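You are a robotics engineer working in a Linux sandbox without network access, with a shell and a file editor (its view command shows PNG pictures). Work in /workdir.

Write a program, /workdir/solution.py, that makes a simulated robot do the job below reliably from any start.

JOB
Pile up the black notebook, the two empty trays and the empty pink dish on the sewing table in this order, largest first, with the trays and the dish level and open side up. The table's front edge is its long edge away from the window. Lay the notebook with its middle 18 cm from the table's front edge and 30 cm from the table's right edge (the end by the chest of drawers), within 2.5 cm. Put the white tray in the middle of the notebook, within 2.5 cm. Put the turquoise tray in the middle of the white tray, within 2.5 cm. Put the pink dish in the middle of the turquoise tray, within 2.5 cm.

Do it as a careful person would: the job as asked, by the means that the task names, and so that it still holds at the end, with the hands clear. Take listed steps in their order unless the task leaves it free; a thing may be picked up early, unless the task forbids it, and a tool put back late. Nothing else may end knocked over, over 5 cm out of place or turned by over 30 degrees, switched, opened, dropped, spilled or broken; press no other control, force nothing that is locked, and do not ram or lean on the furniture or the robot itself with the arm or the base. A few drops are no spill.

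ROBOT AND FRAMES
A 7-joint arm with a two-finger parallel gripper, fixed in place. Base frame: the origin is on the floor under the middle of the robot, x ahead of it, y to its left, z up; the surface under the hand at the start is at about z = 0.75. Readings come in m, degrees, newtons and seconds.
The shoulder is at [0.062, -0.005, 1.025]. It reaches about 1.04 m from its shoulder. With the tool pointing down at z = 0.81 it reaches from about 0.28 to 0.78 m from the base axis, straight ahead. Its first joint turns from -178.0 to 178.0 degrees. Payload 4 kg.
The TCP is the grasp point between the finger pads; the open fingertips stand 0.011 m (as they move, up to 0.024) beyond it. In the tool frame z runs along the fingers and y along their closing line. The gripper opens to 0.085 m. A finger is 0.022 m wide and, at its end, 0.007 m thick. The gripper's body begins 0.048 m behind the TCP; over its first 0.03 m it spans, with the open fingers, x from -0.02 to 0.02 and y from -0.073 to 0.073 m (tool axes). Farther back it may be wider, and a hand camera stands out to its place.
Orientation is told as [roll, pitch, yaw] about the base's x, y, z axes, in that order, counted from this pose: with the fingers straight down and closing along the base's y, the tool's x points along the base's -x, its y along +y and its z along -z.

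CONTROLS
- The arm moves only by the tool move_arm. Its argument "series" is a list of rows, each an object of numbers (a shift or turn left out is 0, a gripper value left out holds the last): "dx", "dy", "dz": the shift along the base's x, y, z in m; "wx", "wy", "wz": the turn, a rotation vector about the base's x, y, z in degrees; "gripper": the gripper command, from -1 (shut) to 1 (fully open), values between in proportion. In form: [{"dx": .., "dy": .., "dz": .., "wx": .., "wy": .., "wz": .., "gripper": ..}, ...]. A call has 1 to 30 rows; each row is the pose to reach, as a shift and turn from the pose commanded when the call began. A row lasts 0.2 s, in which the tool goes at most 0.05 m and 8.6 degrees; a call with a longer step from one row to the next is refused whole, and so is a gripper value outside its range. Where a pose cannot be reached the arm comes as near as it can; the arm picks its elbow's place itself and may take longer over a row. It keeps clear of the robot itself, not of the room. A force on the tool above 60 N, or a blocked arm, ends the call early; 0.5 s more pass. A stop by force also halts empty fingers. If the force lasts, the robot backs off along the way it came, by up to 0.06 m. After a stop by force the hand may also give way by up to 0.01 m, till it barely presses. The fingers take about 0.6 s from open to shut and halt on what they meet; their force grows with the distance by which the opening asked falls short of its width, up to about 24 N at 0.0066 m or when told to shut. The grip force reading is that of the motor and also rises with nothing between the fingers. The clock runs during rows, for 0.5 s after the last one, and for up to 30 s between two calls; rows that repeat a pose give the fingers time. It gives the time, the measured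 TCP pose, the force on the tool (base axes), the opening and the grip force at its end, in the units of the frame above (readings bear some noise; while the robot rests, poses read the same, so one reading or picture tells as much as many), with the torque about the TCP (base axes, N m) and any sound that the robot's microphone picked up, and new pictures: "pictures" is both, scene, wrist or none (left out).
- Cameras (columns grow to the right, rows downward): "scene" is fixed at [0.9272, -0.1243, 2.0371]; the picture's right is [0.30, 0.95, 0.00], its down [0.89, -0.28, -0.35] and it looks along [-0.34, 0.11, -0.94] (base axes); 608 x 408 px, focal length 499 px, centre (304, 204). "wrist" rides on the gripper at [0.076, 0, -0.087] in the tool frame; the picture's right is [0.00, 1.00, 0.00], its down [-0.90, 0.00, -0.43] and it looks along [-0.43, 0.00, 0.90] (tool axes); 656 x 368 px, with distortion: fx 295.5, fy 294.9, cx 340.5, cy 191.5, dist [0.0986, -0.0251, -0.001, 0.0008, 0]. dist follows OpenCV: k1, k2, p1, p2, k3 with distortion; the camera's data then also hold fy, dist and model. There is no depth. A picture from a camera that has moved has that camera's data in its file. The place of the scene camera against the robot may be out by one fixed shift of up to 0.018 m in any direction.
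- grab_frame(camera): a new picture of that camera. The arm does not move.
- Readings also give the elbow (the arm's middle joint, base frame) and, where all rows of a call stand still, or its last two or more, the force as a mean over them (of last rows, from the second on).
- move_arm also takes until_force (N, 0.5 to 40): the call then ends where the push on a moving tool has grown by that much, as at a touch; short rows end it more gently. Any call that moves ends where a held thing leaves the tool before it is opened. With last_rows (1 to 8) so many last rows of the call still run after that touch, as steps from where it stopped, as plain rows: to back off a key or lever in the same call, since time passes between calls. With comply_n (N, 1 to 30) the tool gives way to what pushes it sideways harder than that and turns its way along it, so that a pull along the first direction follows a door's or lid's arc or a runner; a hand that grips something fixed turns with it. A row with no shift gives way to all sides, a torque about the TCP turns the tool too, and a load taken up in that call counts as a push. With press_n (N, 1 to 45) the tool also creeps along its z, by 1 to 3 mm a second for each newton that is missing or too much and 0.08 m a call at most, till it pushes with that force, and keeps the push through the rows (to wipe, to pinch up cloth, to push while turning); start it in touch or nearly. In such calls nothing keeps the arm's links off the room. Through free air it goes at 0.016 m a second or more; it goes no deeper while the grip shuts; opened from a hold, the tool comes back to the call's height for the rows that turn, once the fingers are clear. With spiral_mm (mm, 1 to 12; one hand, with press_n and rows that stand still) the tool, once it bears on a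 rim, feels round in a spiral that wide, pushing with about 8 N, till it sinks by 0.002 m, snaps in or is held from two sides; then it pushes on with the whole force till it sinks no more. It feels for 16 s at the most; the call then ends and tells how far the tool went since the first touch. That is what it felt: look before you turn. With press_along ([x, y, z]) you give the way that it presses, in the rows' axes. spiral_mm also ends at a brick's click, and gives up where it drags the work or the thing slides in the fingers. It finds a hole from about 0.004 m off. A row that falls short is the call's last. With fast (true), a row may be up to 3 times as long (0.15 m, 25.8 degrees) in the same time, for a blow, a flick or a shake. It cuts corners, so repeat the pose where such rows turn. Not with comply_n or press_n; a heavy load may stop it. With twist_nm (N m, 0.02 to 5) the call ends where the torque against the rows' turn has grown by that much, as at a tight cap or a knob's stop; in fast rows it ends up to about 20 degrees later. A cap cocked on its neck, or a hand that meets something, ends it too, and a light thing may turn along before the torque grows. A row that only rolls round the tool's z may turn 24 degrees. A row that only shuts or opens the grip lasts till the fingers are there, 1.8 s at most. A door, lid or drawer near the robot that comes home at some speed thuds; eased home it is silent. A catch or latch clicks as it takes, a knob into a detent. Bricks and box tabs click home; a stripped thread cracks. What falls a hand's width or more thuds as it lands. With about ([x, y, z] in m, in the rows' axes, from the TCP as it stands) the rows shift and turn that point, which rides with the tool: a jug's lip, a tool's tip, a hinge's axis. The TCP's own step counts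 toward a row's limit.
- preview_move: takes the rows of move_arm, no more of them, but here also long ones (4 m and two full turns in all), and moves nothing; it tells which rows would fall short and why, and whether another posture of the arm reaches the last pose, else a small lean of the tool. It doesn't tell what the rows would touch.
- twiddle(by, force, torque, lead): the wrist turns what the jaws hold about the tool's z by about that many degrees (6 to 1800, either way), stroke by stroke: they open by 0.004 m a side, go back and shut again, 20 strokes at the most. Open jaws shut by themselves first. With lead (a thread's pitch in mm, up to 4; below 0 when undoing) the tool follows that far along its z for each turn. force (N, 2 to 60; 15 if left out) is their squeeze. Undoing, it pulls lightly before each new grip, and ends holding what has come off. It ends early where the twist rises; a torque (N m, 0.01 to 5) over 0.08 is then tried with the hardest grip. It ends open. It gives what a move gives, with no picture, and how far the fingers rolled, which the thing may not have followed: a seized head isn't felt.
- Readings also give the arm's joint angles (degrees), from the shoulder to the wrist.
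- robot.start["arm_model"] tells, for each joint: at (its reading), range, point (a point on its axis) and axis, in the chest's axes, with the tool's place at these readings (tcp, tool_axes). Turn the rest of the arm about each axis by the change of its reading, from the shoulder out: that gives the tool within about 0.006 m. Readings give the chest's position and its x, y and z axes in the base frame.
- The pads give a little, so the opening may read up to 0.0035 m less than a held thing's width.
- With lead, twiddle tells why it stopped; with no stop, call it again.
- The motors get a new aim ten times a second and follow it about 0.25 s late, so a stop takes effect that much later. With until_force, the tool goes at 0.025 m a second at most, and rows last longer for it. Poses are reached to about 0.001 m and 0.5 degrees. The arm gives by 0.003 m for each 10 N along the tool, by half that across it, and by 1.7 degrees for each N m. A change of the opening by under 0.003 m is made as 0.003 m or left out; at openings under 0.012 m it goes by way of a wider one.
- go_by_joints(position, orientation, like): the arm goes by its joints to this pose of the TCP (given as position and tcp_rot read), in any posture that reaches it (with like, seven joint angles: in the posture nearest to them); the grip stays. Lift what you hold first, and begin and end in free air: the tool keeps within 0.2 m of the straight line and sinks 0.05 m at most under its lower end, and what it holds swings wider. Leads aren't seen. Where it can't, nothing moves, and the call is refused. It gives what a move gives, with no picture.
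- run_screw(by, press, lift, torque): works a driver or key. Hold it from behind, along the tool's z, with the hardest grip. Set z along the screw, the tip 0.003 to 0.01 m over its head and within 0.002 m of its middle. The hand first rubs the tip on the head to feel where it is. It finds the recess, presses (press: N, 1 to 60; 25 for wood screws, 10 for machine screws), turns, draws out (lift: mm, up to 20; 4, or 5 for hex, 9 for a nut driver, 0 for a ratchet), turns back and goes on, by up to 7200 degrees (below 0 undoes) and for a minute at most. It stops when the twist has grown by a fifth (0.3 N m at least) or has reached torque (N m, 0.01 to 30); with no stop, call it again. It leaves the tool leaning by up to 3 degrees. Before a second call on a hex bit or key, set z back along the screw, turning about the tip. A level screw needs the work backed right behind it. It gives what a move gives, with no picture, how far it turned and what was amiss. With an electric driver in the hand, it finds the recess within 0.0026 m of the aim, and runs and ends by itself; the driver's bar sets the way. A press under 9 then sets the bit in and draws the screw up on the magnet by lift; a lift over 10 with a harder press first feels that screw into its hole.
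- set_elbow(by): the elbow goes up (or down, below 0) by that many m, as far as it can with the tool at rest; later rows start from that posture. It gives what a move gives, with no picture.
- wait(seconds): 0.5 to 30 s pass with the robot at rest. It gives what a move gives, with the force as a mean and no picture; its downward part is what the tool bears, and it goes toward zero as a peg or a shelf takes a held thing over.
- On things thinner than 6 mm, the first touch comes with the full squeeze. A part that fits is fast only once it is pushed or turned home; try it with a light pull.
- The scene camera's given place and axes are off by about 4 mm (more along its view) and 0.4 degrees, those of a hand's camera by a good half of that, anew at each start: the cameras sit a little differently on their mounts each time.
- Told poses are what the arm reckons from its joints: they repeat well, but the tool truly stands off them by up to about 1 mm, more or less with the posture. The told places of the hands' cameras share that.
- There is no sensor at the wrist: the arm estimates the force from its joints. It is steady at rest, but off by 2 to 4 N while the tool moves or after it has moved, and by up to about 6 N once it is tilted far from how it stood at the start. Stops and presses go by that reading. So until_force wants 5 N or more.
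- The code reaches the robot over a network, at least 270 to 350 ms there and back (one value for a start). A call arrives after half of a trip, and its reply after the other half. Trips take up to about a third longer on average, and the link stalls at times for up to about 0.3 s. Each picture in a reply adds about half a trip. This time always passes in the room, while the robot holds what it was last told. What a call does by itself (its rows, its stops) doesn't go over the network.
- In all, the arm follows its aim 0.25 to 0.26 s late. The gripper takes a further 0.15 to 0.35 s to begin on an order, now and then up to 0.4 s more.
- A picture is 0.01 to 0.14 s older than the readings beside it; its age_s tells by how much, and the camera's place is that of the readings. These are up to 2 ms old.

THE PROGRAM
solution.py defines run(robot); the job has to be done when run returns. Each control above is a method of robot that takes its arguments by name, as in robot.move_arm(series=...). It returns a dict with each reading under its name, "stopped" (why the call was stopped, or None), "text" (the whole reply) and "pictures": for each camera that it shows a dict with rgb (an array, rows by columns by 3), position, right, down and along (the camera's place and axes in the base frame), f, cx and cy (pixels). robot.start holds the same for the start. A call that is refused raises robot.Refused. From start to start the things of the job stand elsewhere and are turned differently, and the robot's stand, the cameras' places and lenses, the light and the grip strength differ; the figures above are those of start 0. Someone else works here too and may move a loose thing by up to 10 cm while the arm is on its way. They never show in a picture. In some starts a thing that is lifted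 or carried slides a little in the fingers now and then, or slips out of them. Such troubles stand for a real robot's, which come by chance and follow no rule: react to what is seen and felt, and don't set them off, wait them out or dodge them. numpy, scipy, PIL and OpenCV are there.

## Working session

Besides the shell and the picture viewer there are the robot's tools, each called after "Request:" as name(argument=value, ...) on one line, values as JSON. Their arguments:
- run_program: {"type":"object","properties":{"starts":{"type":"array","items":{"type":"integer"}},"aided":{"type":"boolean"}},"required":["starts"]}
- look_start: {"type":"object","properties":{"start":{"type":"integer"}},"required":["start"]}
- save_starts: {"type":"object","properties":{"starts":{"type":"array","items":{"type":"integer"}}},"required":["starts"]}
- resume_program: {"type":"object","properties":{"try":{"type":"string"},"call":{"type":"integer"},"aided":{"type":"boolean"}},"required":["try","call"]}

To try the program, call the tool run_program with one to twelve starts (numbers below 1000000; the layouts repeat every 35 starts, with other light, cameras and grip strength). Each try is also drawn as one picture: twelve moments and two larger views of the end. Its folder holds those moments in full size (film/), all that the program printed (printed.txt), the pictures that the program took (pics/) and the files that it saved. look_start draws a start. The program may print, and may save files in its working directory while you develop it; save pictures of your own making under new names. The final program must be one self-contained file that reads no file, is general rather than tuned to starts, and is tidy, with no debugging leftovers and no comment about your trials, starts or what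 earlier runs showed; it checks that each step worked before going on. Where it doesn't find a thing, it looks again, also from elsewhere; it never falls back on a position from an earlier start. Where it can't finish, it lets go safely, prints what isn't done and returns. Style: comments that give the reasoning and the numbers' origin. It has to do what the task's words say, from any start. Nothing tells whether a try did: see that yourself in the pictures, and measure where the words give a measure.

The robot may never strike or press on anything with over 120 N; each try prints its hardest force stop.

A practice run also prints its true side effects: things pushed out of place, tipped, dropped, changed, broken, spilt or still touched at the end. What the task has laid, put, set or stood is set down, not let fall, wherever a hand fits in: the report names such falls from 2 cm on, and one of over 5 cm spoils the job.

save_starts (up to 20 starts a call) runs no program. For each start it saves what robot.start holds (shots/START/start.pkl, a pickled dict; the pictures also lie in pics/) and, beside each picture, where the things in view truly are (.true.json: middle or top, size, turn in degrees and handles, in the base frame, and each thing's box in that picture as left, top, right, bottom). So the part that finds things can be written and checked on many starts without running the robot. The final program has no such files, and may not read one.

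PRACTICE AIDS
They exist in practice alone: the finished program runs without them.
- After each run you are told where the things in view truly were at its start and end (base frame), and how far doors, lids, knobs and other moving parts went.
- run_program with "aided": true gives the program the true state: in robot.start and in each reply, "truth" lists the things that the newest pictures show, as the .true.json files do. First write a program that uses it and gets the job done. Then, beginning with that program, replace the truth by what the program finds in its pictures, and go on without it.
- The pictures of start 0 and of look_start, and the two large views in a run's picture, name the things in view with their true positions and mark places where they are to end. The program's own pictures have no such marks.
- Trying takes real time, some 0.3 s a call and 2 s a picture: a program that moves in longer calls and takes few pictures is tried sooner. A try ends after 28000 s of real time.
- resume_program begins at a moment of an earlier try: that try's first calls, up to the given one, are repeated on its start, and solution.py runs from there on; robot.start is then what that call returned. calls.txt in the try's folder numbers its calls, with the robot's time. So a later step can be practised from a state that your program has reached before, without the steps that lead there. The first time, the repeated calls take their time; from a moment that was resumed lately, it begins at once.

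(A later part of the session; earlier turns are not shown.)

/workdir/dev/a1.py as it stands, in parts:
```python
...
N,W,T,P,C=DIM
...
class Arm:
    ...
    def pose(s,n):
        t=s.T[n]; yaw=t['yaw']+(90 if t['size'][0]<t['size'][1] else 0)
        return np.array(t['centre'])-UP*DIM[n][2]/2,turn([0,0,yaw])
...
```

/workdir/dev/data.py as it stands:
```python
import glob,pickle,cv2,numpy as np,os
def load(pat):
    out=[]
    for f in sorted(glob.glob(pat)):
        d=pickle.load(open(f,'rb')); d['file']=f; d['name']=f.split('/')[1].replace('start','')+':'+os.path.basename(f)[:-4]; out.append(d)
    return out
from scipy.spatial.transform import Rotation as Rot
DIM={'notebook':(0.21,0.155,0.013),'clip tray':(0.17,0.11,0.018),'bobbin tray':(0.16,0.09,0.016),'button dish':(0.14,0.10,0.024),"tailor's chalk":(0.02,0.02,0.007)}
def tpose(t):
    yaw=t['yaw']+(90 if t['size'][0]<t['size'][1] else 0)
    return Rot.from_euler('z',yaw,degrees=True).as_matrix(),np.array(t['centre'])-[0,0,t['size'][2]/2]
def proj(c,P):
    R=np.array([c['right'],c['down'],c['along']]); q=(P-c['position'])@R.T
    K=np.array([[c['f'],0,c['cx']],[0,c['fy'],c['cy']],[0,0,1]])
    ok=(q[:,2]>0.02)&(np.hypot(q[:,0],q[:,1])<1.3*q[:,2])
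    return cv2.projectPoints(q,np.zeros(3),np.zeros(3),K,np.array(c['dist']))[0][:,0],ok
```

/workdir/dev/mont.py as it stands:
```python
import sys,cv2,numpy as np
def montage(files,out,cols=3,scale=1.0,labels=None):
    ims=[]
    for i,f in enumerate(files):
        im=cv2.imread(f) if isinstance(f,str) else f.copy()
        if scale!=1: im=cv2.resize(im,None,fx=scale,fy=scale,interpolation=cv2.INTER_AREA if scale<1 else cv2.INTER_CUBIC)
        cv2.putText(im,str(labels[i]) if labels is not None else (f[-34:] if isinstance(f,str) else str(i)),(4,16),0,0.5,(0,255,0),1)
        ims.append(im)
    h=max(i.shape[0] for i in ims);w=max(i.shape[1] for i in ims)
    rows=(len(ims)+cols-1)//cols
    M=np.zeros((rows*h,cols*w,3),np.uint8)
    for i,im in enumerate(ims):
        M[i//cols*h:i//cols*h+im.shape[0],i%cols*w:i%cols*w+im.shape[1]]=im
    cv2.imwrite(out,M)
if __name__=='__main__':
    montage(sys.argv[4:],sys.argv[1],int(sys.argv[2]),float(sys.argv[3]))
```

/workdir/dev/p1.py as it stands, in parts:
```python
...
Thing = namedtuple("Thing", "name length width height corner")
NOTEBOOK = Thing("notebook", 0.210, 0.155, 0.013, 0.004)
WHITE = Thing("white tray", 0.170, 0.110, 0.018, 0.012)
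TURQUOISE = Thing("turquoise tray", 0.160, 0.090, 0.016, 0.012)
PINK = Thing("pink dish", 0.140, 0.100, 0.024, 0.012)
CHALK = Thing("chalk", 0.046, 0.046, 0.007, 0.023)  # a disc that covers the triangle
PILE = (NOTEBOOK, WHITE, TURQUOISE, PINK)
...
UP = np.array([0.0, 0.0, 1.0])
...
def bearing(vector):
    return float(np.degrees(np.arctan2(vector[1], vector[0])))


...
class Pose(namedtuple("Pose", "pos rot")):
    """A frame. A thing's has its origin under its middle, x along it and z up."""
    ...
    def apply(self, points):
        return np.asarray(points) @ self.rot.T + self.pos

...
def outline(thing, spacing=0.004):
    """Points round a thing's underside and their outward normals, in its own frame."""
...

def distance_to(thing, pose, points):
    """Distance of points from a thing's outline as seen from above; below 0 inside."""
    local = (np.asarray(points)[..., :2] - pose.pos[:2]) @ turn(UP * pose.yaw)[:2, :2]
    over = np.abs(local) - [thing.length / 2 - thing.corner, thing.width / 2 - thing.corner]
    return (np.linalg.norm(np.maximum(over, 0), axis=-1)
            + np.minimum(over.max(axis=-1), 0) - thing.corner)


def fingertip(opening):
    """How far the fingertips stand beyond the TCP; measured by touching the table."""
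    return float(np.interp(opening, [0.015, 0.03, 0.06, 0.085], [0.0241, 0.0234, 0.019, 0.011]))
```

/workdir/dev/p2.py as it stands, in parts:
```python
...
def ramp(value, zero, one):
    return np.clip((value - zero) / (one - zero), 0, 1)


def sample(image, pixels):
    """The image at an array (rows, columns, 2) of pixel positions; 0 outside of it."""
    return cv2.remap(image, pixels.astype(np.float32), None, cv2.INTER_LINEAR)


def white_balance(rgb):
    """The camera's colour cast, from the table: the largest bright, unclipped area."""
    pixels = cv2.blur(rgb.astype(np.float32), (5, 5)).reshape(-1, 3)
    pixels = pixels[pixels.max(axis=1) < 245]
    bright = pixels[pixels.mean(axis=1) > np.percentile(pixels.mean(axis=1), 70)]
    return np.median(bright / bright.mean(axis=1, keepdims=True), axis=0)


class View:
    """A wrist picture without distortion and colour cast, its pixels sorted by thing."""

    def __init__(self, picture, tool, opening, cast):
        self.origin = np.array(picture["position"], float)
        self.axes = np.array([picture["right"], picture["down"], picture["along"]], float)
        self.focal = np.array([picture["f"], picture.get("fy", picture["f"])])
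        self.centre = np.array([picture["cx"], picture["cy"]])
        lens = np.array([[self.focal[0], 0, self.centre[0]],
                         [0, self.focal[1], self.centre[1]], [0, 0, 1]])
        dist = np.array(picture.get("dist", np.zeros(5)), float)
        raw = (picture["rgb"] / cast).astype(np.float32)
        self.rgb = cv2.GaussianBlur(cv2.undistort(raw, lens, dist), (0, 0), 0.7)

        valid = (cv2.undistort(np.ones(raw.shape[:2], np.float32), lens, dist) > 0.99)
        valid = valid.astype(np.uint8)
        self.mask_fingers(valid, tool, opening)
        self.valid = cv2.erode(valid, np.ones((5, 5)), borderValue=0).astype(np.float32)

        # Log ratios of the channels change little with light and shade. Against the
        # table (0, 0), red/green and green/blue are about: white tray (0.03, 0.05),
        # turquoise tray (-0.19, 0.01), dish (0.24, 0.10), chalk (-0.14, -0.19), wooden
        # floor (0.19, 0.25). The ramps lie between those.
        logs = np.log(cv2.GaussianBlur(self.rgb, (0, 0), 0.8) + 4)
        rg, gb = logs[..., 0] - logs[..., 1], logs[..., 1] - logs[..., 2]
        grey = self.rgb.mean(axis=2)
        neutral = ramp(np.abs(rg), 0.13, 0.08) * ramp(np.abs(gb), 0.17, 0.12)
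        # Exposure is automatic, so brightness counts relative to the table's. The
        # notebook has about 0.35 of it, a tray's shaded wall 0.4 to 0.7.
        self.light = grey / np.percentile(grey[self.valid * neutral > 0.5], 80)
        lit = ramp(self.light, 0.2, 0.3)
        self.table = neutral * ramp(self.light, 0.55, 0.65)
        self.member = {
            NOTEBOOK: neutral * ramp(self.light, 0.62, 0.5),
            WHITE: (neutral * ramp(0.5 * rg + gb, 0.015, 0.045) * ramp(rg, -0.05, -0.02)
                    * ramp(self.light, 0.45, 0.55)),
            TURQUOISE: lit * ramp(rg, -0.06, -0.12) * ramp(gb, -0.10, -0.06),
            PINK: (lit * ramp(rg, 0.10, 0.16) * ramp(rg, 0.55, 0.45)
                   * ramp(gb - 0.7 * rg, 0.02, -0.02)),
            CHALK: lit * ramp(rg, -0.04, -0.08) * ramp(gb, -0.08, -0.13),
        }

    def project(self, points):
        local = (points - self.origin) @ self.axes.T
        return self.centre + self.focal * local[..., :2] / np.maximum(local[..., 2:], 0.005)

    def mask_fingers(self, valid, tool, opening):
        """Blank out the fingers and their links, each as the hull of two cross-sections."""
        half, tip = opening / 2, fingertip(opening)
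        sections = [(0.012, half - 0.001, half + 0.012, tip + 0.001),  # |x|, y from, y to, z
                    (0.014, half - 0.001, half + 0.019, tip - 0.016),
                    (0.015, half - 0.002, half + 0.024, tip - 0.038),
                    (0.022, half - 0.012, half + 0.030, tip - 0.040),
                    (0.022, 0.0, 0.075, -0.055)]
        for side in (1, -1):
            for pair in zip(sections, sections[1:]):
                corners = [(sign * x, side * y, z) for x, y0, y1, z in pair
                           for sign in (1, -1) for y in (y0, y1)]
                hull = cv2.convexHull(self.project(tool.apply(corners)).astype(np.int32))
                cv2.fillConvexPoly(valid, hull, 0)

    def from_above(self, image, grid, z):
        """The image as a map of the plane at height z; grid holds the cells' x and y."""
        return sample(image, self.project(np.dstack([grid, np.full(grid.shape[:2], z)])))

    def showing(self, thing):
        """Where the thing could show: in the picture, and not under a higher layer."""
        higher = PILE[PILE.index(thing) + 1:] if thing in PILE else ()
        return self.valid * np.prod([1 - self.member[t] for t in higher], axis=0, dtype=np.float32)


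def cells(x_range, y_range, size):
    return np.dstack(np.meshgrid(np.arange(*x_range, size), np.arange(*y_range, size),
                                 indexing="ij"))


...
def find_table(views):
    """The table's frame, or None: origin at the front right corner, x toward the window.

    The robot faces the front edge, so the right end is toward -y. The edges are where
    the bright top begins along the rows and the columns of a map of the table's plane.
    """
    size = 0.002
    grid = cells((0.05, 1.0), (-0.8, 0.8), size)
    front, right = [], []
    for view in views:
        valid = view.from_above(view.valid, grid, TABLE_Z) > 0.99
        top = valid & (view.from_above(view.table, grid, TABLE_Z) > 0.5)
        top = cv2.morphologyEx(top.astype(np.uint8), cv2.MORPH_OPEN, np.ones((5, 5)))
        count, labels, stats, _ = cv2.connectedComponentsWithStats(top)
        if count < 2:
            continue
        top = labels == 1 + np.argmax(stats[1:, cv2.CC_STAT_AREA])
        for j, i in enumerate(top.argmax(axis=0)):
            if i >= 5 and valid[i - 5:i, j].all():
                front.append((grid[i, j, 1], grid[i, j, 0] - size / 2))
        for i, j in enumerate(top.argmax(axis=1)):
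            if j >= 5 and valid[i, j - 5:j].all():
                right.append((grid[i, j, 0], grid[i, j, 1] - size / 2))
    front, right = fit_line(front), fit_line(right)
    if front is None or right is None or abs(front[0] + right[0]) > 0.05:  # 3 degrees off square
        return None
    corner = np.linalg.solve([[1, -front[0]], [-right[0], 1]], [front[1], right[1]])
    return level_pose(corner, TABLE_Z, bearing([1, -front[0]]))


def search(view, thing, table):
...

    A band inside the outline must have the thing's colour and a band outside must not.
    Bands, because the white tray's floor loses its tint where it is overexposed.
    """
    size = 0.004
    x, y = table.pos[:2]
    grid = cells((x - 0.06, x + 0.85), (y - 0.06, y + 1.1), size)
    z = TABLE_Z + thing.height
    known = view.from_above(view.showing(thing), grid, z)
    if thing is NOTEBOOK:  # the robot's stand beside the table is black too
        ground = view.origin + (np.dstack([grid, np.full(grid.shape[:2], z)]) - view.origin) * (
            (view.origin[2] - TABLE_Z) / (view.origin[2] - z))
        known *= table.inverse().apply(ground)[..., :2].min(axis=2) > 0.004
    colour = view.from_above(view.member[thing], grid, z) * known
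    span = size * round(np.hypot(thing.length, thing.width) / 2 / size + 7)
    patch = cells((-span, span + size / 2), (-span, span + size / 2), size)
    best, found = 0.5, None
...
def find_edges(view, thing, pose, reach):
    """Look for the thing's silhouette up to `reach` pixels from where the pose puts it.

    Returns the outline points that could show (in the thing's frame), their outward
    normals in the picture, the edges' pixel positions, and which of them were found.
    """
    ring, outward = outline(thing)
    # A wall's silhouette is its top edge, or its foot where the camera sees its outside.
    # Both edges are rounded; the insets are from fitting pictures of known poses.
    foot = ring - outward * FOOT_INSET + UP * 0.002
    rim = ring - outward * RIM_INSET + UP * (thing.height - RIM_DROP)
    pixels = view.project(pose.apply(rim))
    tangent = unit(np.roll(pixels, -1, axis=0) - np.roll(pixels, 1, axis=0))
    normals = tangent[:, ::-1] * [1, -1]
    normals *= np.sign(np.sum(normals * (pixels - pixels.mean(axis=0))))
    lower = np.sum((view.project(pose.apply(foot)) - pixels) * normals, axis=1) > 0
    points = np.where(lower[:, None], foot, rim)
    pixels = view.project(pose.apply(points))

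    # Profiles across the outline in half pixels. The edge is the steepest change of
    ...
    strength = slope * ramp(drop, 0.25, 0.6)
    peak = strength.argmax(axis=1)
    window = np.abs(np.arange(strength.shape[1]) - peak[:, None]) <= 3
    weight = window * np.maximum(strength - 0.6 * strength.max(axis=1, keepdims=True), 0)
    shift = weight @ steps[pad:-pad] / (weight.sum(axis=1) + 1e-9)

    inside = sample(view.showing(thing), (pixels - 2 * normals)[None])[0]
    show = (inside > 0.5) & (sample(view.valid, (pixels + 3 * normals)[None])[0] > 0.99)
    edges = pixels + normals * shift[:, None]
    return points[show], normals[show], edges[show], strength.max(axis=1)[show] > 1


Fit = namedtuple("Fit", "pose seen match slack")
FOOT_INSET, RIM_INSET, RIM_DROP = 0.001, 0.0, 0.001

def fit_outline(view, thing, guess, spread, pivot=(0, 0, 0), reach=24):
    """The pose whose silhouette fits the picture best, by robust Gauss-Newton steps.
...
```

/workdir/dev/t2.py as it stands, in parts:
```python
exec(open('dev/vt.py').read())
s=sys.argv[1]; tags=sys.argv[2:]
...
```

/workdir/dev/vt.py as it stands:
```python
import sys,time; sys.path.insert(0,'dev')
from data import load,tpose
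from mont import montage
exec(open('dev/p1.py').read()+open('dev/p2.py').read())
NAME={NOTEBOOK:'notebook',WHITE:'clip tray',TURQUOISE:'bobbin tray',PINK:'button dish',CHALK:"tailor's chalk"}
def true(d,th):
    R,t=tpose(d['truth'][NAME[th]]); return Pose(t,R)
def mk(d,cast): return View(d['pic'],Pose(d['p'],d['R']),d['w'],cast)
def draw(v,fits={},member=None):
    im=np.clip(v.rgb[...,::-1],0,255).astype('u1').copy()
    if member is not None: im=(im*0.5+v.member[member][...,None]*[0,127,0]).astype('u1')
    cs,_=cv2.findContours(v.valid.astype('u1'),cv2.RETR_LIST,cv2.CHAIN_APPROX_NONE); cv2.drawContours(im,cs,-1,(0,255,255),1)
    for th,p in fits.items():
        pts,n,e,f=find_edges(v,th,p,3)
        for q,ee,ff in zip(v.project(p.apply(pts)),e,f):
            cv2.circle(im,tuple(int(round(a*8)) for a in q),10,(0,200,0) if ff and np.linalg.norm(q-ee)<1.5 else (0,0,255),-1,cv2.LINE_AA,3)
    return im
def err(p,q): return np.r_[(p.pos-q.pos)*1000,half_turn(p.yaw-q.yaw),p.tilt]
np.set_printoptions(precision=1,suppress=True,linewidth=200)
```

View /workdir/dev/m1.png

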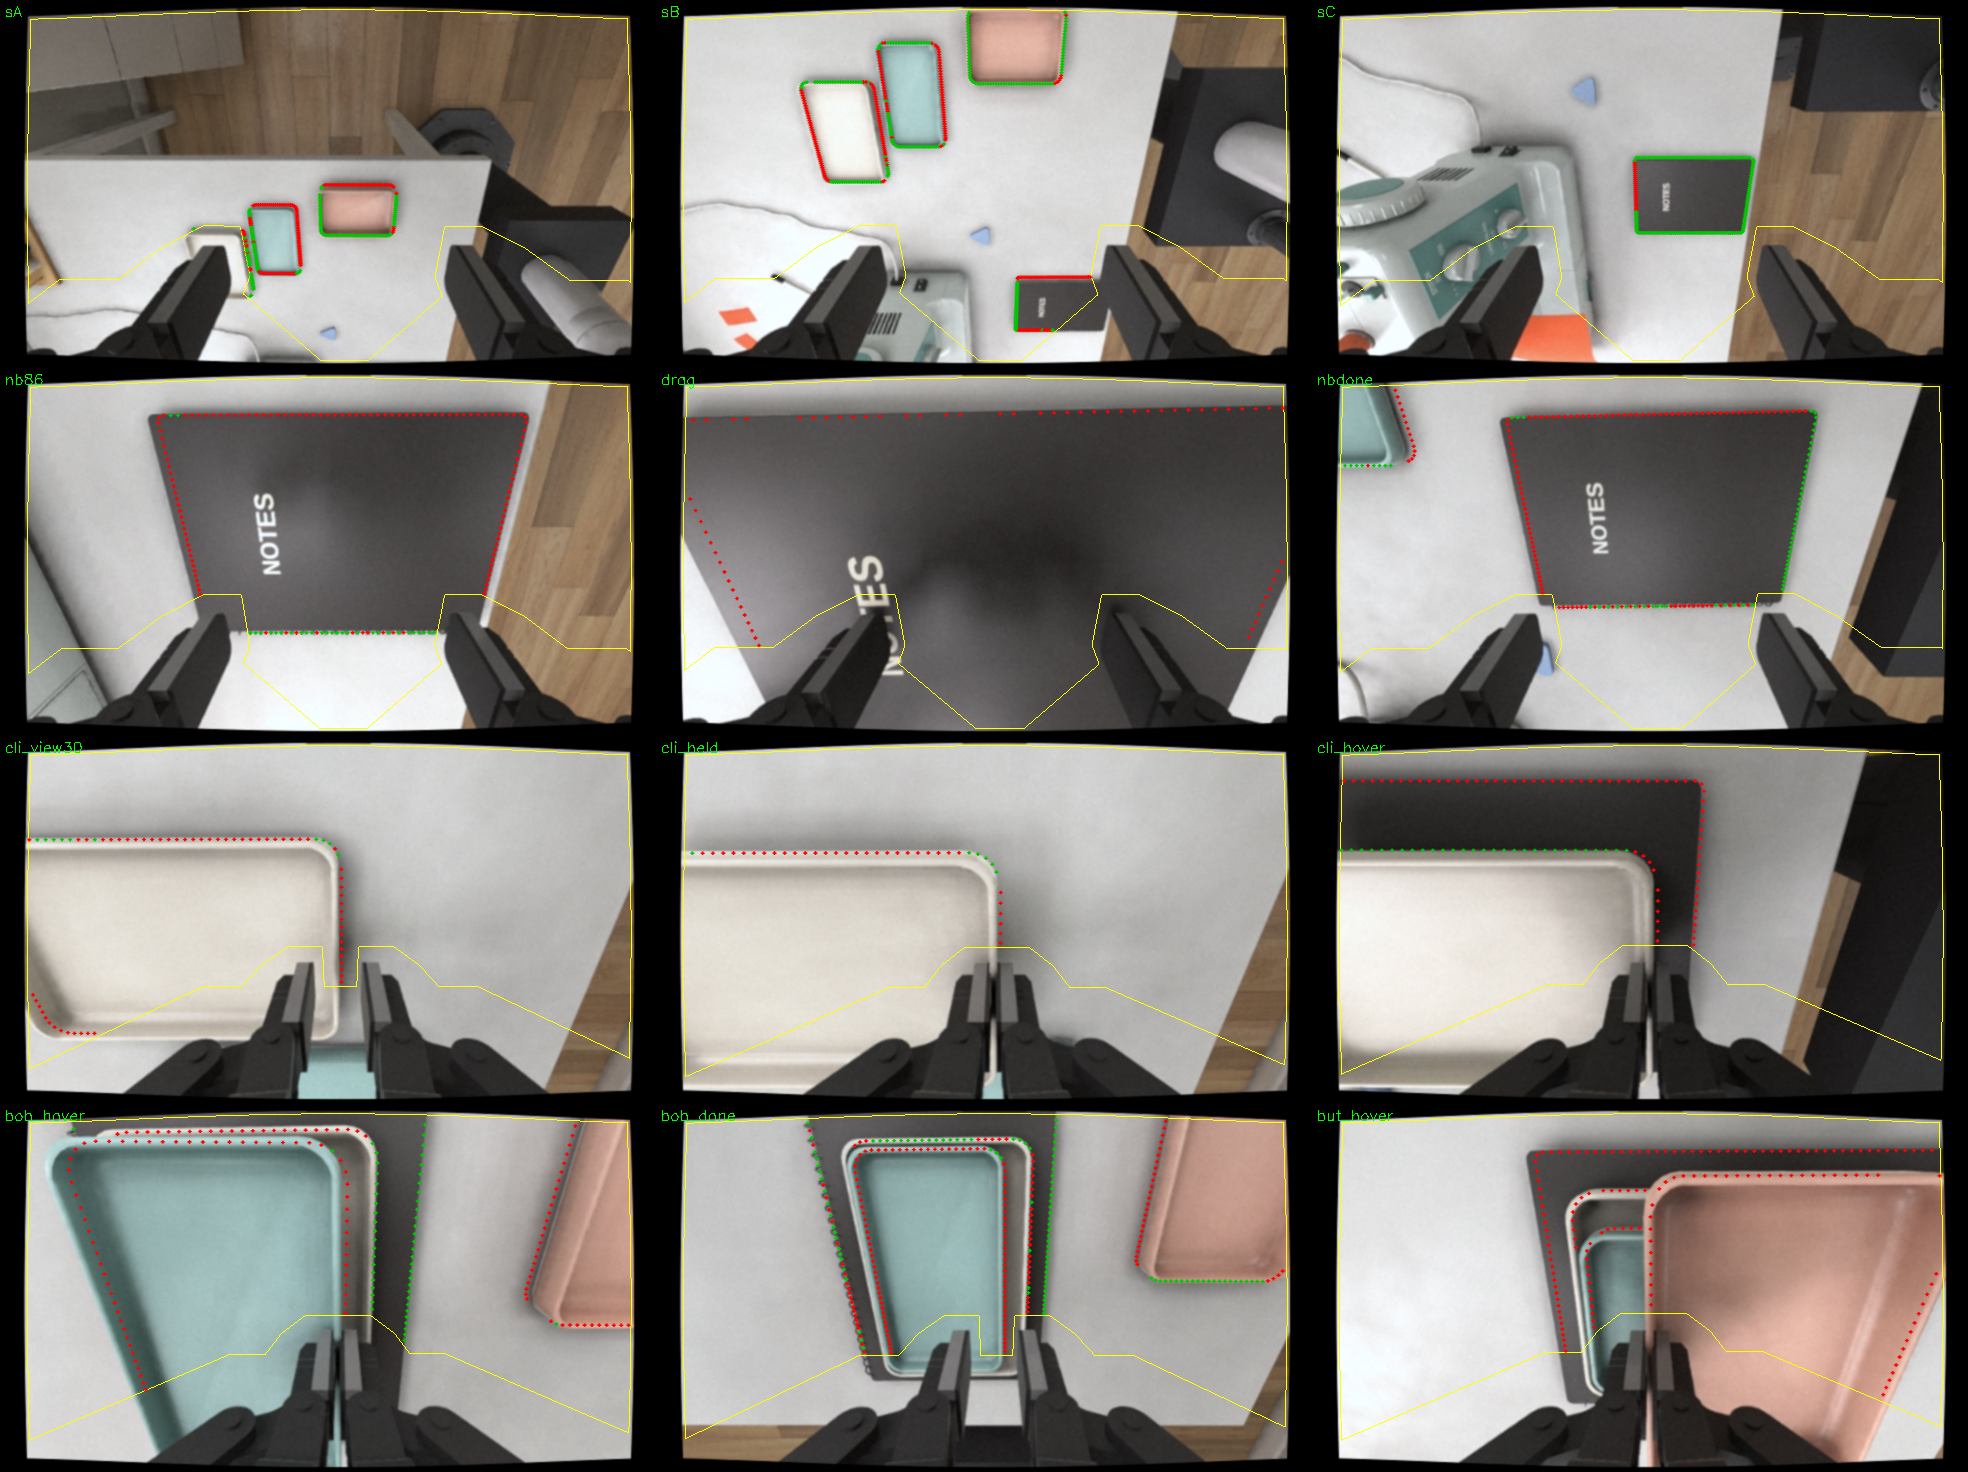

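```bash
cd /workdir; cp dev/p2.py dev/p2_old.py; cp dev/p1.py dev/p1_old.py; python3 - <<'E'
import re
s=open('dev/p2.py').read()
a=s.index('class View:'); b=s.index('def cells(')
s=s[:a]+'''class View:
    """A wrist picture without distortion and colour cast, its pixels sorted by thing."""

    def __init__(self, picture, tool, opening, cast, camera_error):
        self.tool = tool
        self.origin = np.array(picture["position"], float) + tool.rot @ camera_error
        self.axes = np.array([picture["right"], picture["down"], picture["along"]], float)
        self.focal = np.array([picture["f"], picture.get("fy", picture["f"])])
        self.centre = np.array([picture["cx"], picture["cy"]])
        lens = np.array([[self.focal[0], 0, self.centre[0]],
                         [0, self.focal[1], self.centre[1]], [0, 0, 1]])
        dist = np.array(picture.get("dist", np.zeros(5)), float)
        raw = (picture["rgb"] / cast).astype(np.float32)
        self.rgb = cv2.GaussianBlur(cv2.undistort(raw, lens, dist), (0, 0), 0.7)
        inside = cv2.undistort(np.ones(raw.shape[:2], np.float32), lens, dist) > 0.99

        # Log ratios of the channels change little with light and shade. Against the
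        # table (0, 0), red/green and green/blue are about: white tray (0.03, 0.05),
        # turquoise tray (-0.19, 0.01), dish (0.24, 0.10), chalk (-0.14, -0.19), wooden
        # floor (0.19, 0.25). The ramps lie between those.
        logs = np.log(cv2.GaussianBlur(self.rgb, (0, 0), 0.8) + 4)
        rg, gb = logs[..., 0] - logs[..., 1], logs[..., 1] - logs[..., 2]
        grey = self.rgb.mean(axis=2)
        neutral = ramp(np.abs(rg), 0.13, 0.08) * ramp(np.abs(gb), 0.17, 0.12)
        # Exposure is automatic, so brightness counts relative to the table's, which is
        # among the brightest neutral pixels even where the notebook fills the picture.
        # The notebook has about 0.35 of it, a tray's shaded wall 0.4 to 0.7.
        usual, brightest = np.percentile(grey[inside & (neutral > 0.5)], [80, 98])
        light = grey / max(usual, 0.85 * brightest)
        lit = ramp(light, 0.2, 0.3)
        self.table = neutral * ramp(light, 0.55, 0.65)
        self.member = {
            NOTEBOOK: neutral * ramp(light, 0.62, 0.5),
            WHITE: (neutral * ramp(0.5 * rg + gb, 0.015, 0.045) * ramp(rg, -0.05, -0.02)
                    * ramp(light, 0.45, 0.55)),
            TURQUOISE: lit * ramp(rg, -0.06, -0.12) * ramp(gb, -0.10, -0.06),
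            PINK: (lit * ramp(rg, 0.10, 0.16) * ramp(rg, 0.55, 0.45)
                   * ramp(gb - 0.7 * rg, 0.02, -0.02)),
            CHALK: lit * ramp(rg, -0.04, -0.08) * ramp(gb, -0.08, -0.13),
        }

        # The fingers are whatever is dark and colourless in the place where they belong.
        dark = (light < 0.55) & (self.member[TURQUOISE] + self.member[PINK] < 0.5) | (light < 0.3)
        fingers = cv2.morphologyEx(self.finger_zone(opening) * dark, cv2.MORPH_CLOSE,
                                   np.ones((7, 7)))
        self.valid = cv2.erode((inside & (fingers == 0)).astype(np.float32), np.ones((5, 5)),
                               borderValue=0)

    def project(self, points):
        local = (points - self.origin) @ self.axes.T
        return self.centre + self.focal * local[..., :2] / np.maximum(local[..., 2:], 0.005)

    def hull(self, points):
        """A mask of the pixels that a convex body with these points covers."""
        mask = np.zeros(self.rgb.shape[:2], np.uint8)
        ahead = points[(points - self.origin) @ self.axes[2] > 0.005]
        if len(ahead) > 2:
            cv2.fillConvexPoly(mask, cv2.convexHull(self.project(ahead).astype(np.int32)), 1)
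        return mask

    def hide(self, points):
        """Leave out a known body, so that what lies behind it doesn't count as missing."""
        self.valid = self.valid * (1 - self.hull(points))

    def finger_zone(self, opening):
        """A generous mask of the fingers and their links, from cross-sections along them."""
        half, tip = opening / 2, fingertip(opening)
        sections = [(0.012, half - 0.002, half + 0.012, tip),  # |x|, y from, y to, z
                    (0.013, half - 0.002, half + 0.018, tip - 0.016),
                    (0.014, half - 0.003, half + 0.022, tip - 0.038),
                    (0.018, half - 0.012, half + 0.028, tip - 0.040),
                    (0.020, 0.0, 0.075, -0.055)]
        return np.max([self.hull(self.tool.apply([(sign * x, side * y, z) for x, y0, y1, z in pair
                                                  for sign in (1, -1) for y in (y0, y1)]))
                       for side in (1, -1) for pair in zip(sections, sections[1:])], axis=0)

    def from_above(self, image, grid, z):
        """The image as a map of the plane at height z; grid holds the cells' x and y."""
        return sample(image, self.project(np.dstack([grid, np.full(grid.shape[:2], z)])))


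'''+s[b:]
s=s.replace('view.showing(thing)','view.valid')
s=s.replace('''    # Both edges are rounded; the insets are from fitting pictures of known poses.
    foot = ring - outward * FOOT_INSET + UP * 0.002
    rim = ring - outward * RIM_INSET + UP * (thing.height - RIM_DROP)
''','''    # Both edges are rounded off; the offsets come from pictures of known poses.
    foot = ring - outward * FOOT_INSET + UP * 0.002
    rim = ring - outward * RIM_INSET + UP * (thing.height - RIM_DROP)
''')
s=s.replace('''    edges = pixels + normals * shift[:, None]''','''    edges = pixels + normals * (shift[:, None] + PIXEL_BIAS)''')
s=s.replace('FOOT_INSET, RIM_INSET, RIM_DROP = 0.001, 0.0, 0.001','FOOT_INSET, RIM_INSET, RIM_DROP, PIXEL_BIAS = 0.001, 0.0, 0.002, 0.7')
open('dev/p2.py','w').write(s)
s=open('dev/p1.py').read()
s=s.replace('Thing("notebook", 0.210, 0.155, 0.013, 0.004)','Thing("notebook", 0.210, 0.151, 0.013, 0.007)')
s=s.replace('''def distance_to(''','''def body(thing, pose):
    """Points round a thing's foot and round its top edge."""
    ring = outline(thing, 0.008)[0]
    return pose.apply(np.vstack([ring, ring + UP * thing.height]))


def distance_to(''')
open('dev/p1.py','w').write(s)
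s=open('dev/vt.py').read()
s=s.replace("def mk(d,cast): return View(d['pic'],Pose(d['p'],d['R']),d['w'],cast)","def mk(d,cast,e=np.zeros(3)): return View(d['pic'],Pose(d['p'],d['R']),d['w'],cast,e)")
open('dev/vt.py','w').write(s)
E
cat > dev/t3.py <<'E'
exec(open('dev/vt.py').read())
FREE=(.02,.02,.01,3,3,10); FLATZ=(.02,.02,.01,.2,.2,10)
for s in (0,1,6,12,13,29):
    D=load(f'runs/006_start{s}/*.pkl'); cast=white_balance(D[1]['pic']['rgb'])
    print('start',s)
    for d in D:
        if d['tag'] in ('nb95','nbdone','cli_done','bob_done','end'):
            v=mk(d,cast); line=''
            for th in PILE[::-1]:
                if NAME[th] not in d['truth']: continue
                p=true(d,th)
                f=fit_outline(v,th,p,FLATZ)
                if f.seen>0.3 and f.match>0.3:
                    line+=f" | {th.name[:2]} {d['R'].T@(p.pos-f.pose.pos)*1000} {f.seen:.2f} {f.match:.2f}"
                v.hide(body(th,f.pose))
            print('  %-8s %4.0f'%(d['tag'],bearing(-d['R'][:,0])),line)
E
python3 dev/t3.py
```

```text
start 0
  nb95       90  | no [-6.5  2.   8.4] 1.00 0.98
  nbdone     90  | no [-8.   1.9  8.6] 0.93 0.83
  cli_done -178  | pi [-3.9  0.8  7.6] 0.91 0.93 | tu [-3.2 -1.7 -0.1] 0.31 1.00 | wh [-4.2 -0.5 10.1] 0.77 1.00 | no [ 4.8 -2.  11. ] 0.60 0.53
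  bob_done -178  | pi [-3.3  0.6  6.4] 0.44 1.00 | tu [-4.1  0.9  8.9] 0.83 0.83 | wh [-3.8  0.6 11.3] 0.71 0.94 | no [10.7  0.8 11.9] 0.79 0.54
  end        90  | pi [-3.6  1.   8. ] 1.00 0.93 | tu [-4.2  2.4 10.9] 0.53 0.86 | wh [-3.4  1.5  9.8] 0.39 0.94 | no [-8.8  2.1  8.7] 0.74 0.80
start 1
  nb95       90  | no [-1.8  2.   6. ] 1.00 0.98
  nbdone     90  | wh [-0.2 -1.8  7.8] 0.51 0.91 | no [-5.2  1.7  5.8] 0.93 0.68
  cli_done -180  | pi [0.3 3.4 5.7] 0.91 1.00 | wh [1.1 2.8 6.8] 0.78 0.98 | no [3.1 0.2 8.4] 0.60 0.59
  bob_done  180  | pi [0.3 3.2 5.9] 0.85 1.00 | tu [0.5 2.1 6.5] 0.80 0.80 | wh [0.8 2.8 6.9] 0.68 1.00 | no [3.9 0.3 8.1] 0.60 0.63
  end        90  | pi [0.1 1.3 5.1] 1.00 0.97 | tu [ 0.7  2.2 11.3] 0.53 0.86 | wh [1.1 1.4 7.1] 0.38 0.98 | no [-3.7  1.6  6. ] 0.83 0.75
start 6
  nb95       90  | no [-0.4  1.   1.9] 1.00 0.96
  nbdone     90  | tu [ 0.4 -1.   1.6] 0.72 0.97 | no [-1.   1.   1.4] 0.95 0.83
  cli_done -180  | pi [1.4 3.  1.6] 0.49 1.00 | wh [1.6 2.2 2.9] 0.77 0.97 | no [2.7 0.1 5. ] 0.66 0.75
  bob_done  180  | pi [1.5 3.6 2.2] 0.55 1.00 | tu [2.  2.1 8.2] 0.81 0.95 | wh [ 2.6  1.4 -2. ] 0.43 0.86 | no [5.8 0.5 4.7] 0.60 0.53
  end        90  | pi [1.  0.4 2.2] 1.00 0.91 | tu [2.4 1.3 7.4] 0.52 0.95 | wh [2.  0.7 4.2] 0.42 0.93 | no [-1.6  0.8  2. ] 0.82 0.76
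start 12
  nb95       90  | no [-3.3  2.2  8.2] 1.00 0.96
  nbdone     90  | no [-4.6  2.4  8.5] 0.93 0.83
  cli_done   91  | wh [-1.8  1.1  9.2] 0.90 0.97 | no [-4.5  1.6 10.3] 0.72 0.70
  bob_done -180  | pi [-1.2  1.9  7.2] 0.44 1.00 | tu [-1.7  1.3  6.9] 0.88 0.85 | wh [-0.8  0.8  3.2] 0.42 0.93 | no [ 1.5 -1.1  6. ] 0.48 0.77
  end        90  | pi [-1.3  1.9  7.8] 1.00 0.95 | tu [-0.6  3.4 10.9] 0.52 0.77 | wh [-0.8  1.8  8.9] 0.35 1.00 | no [-5.6  2.4  8.7] 0.83 0.69
start 13
  nb95       90  | no [-4.1 -0.  -0.1] 1.00 0.74
  nbdone     90  | tu [-3.3 -1.4  1.6] 0.47 0.98 | no [-5.   1.1  1.2] 0.96 0.81
  cli_done -180  | pi [-1.9  0.5  1.8] 0.94 1.00 | wh [-1.4 -0.2  2.2] 0.79 1.00 | no [ 2.7 -3.2 -0.6] 0.54 0.59
  bob_done -180  | pi [-2.   1.9  2.3] 0.54 0.98 | tu [-0.7  0.4  5.2] 0.80 0.85 | wh [-1.3 -0.3  4.3] 0.70 0.95 | no [13.  -0.2  4.9] 0.75 0.57
  end        90  | pi [-2.2  0.6  1.1] 1.00 0.93 | tu [-3.9  1.3  7.6] 0.53 0.95 | wh [-2.3  0.6  3.6] 0.40 0.94 | no [-6.7  1.3  1.9] 0.75 0.74
start 29
  nb95       90  | no [-6.6  1.1  3.7] 1.00 0.97
  nbdone     90  | no [-8.9  0.2  3.6] 0.98 0.83
  cli_done   90  | wh [-3.8 -0.5  3.2] 0.83 1.00 | no [-7.3 -0.6  3.4] 0.75 0.74
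  bob_done  180  | pi [-2.7 -0.3  3.8] 1.00 0.99 | tu [-2.  -0.8  5.3] 0.83 0.96 | wh [-2.4 -1.2  2.8] 0.43 0.98 | no [-0.  -4.1  4.5] 0.47 0.62
  end        90  | pi [-3.  -0.6  2.5] 1.00 0.94 | tu [-2.8  1.   6. ] 0.53 0.79 | wh [-3.2 -0.6  3.5] 0.35 1.00 | no [-7.4 -0.1  3.6] 0.83 0.69
```

```bash
cd /workdir; cat > dev/t4.py <<'E'
exec(open('dev/vt.py').read())
E={0:(-3.9,.8,8.5),1:(.3,2.5,6),6:(1.4,2,2.2),12:(-1.4,1.7,7.8),13:(-2,.5,2),29:(-2.8,-.4,3)}
ims=[];L=[]
for s,t in ((0,'nbdone'),(0,'cli_done'),(13,'bob_done'),(1,'end')):
    D=load(f'runs/006_start{s}/*.pkl'); cast=white_balance(D[1]['pic']['rgb'])
    d=[d for d in D if d['tag']==t][-1]; v=mk(d,cast,np.array(E[s])/1000)
    im=cv2.resize(np.clip(v.rgb[...,::-1],0,255).astype('u1'),None,fx=2,fy=2,interpolation=cv2.INTER_CUBIC)
    for th in PILE[::-1]:
        p=true(d,th)
        pts,n,e,f=find_edges(v,th,p,8)
        for q,ee,ff in zip(v.project(p.apply(pts)),e,f):
            cv2.circle(im,tuple(int(round((a*2+.5)*8)) for a in q),8,(0,200,0),-1,cv2.LINE_AA,3)
            if ff: cv2.circle(im,tuple(int(round((a*2+.5)*8)) for a in ee),8,(0,0,255),-1,cv2.LINE_AA,3)
        v.hide(body(th,p))
    ims.append(im[:,180:1130]);L.append(t)
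montage(ims,'dev/m1.png',2,1,L)
E
python3 dev/t4.py
```

```text
(no output)
```

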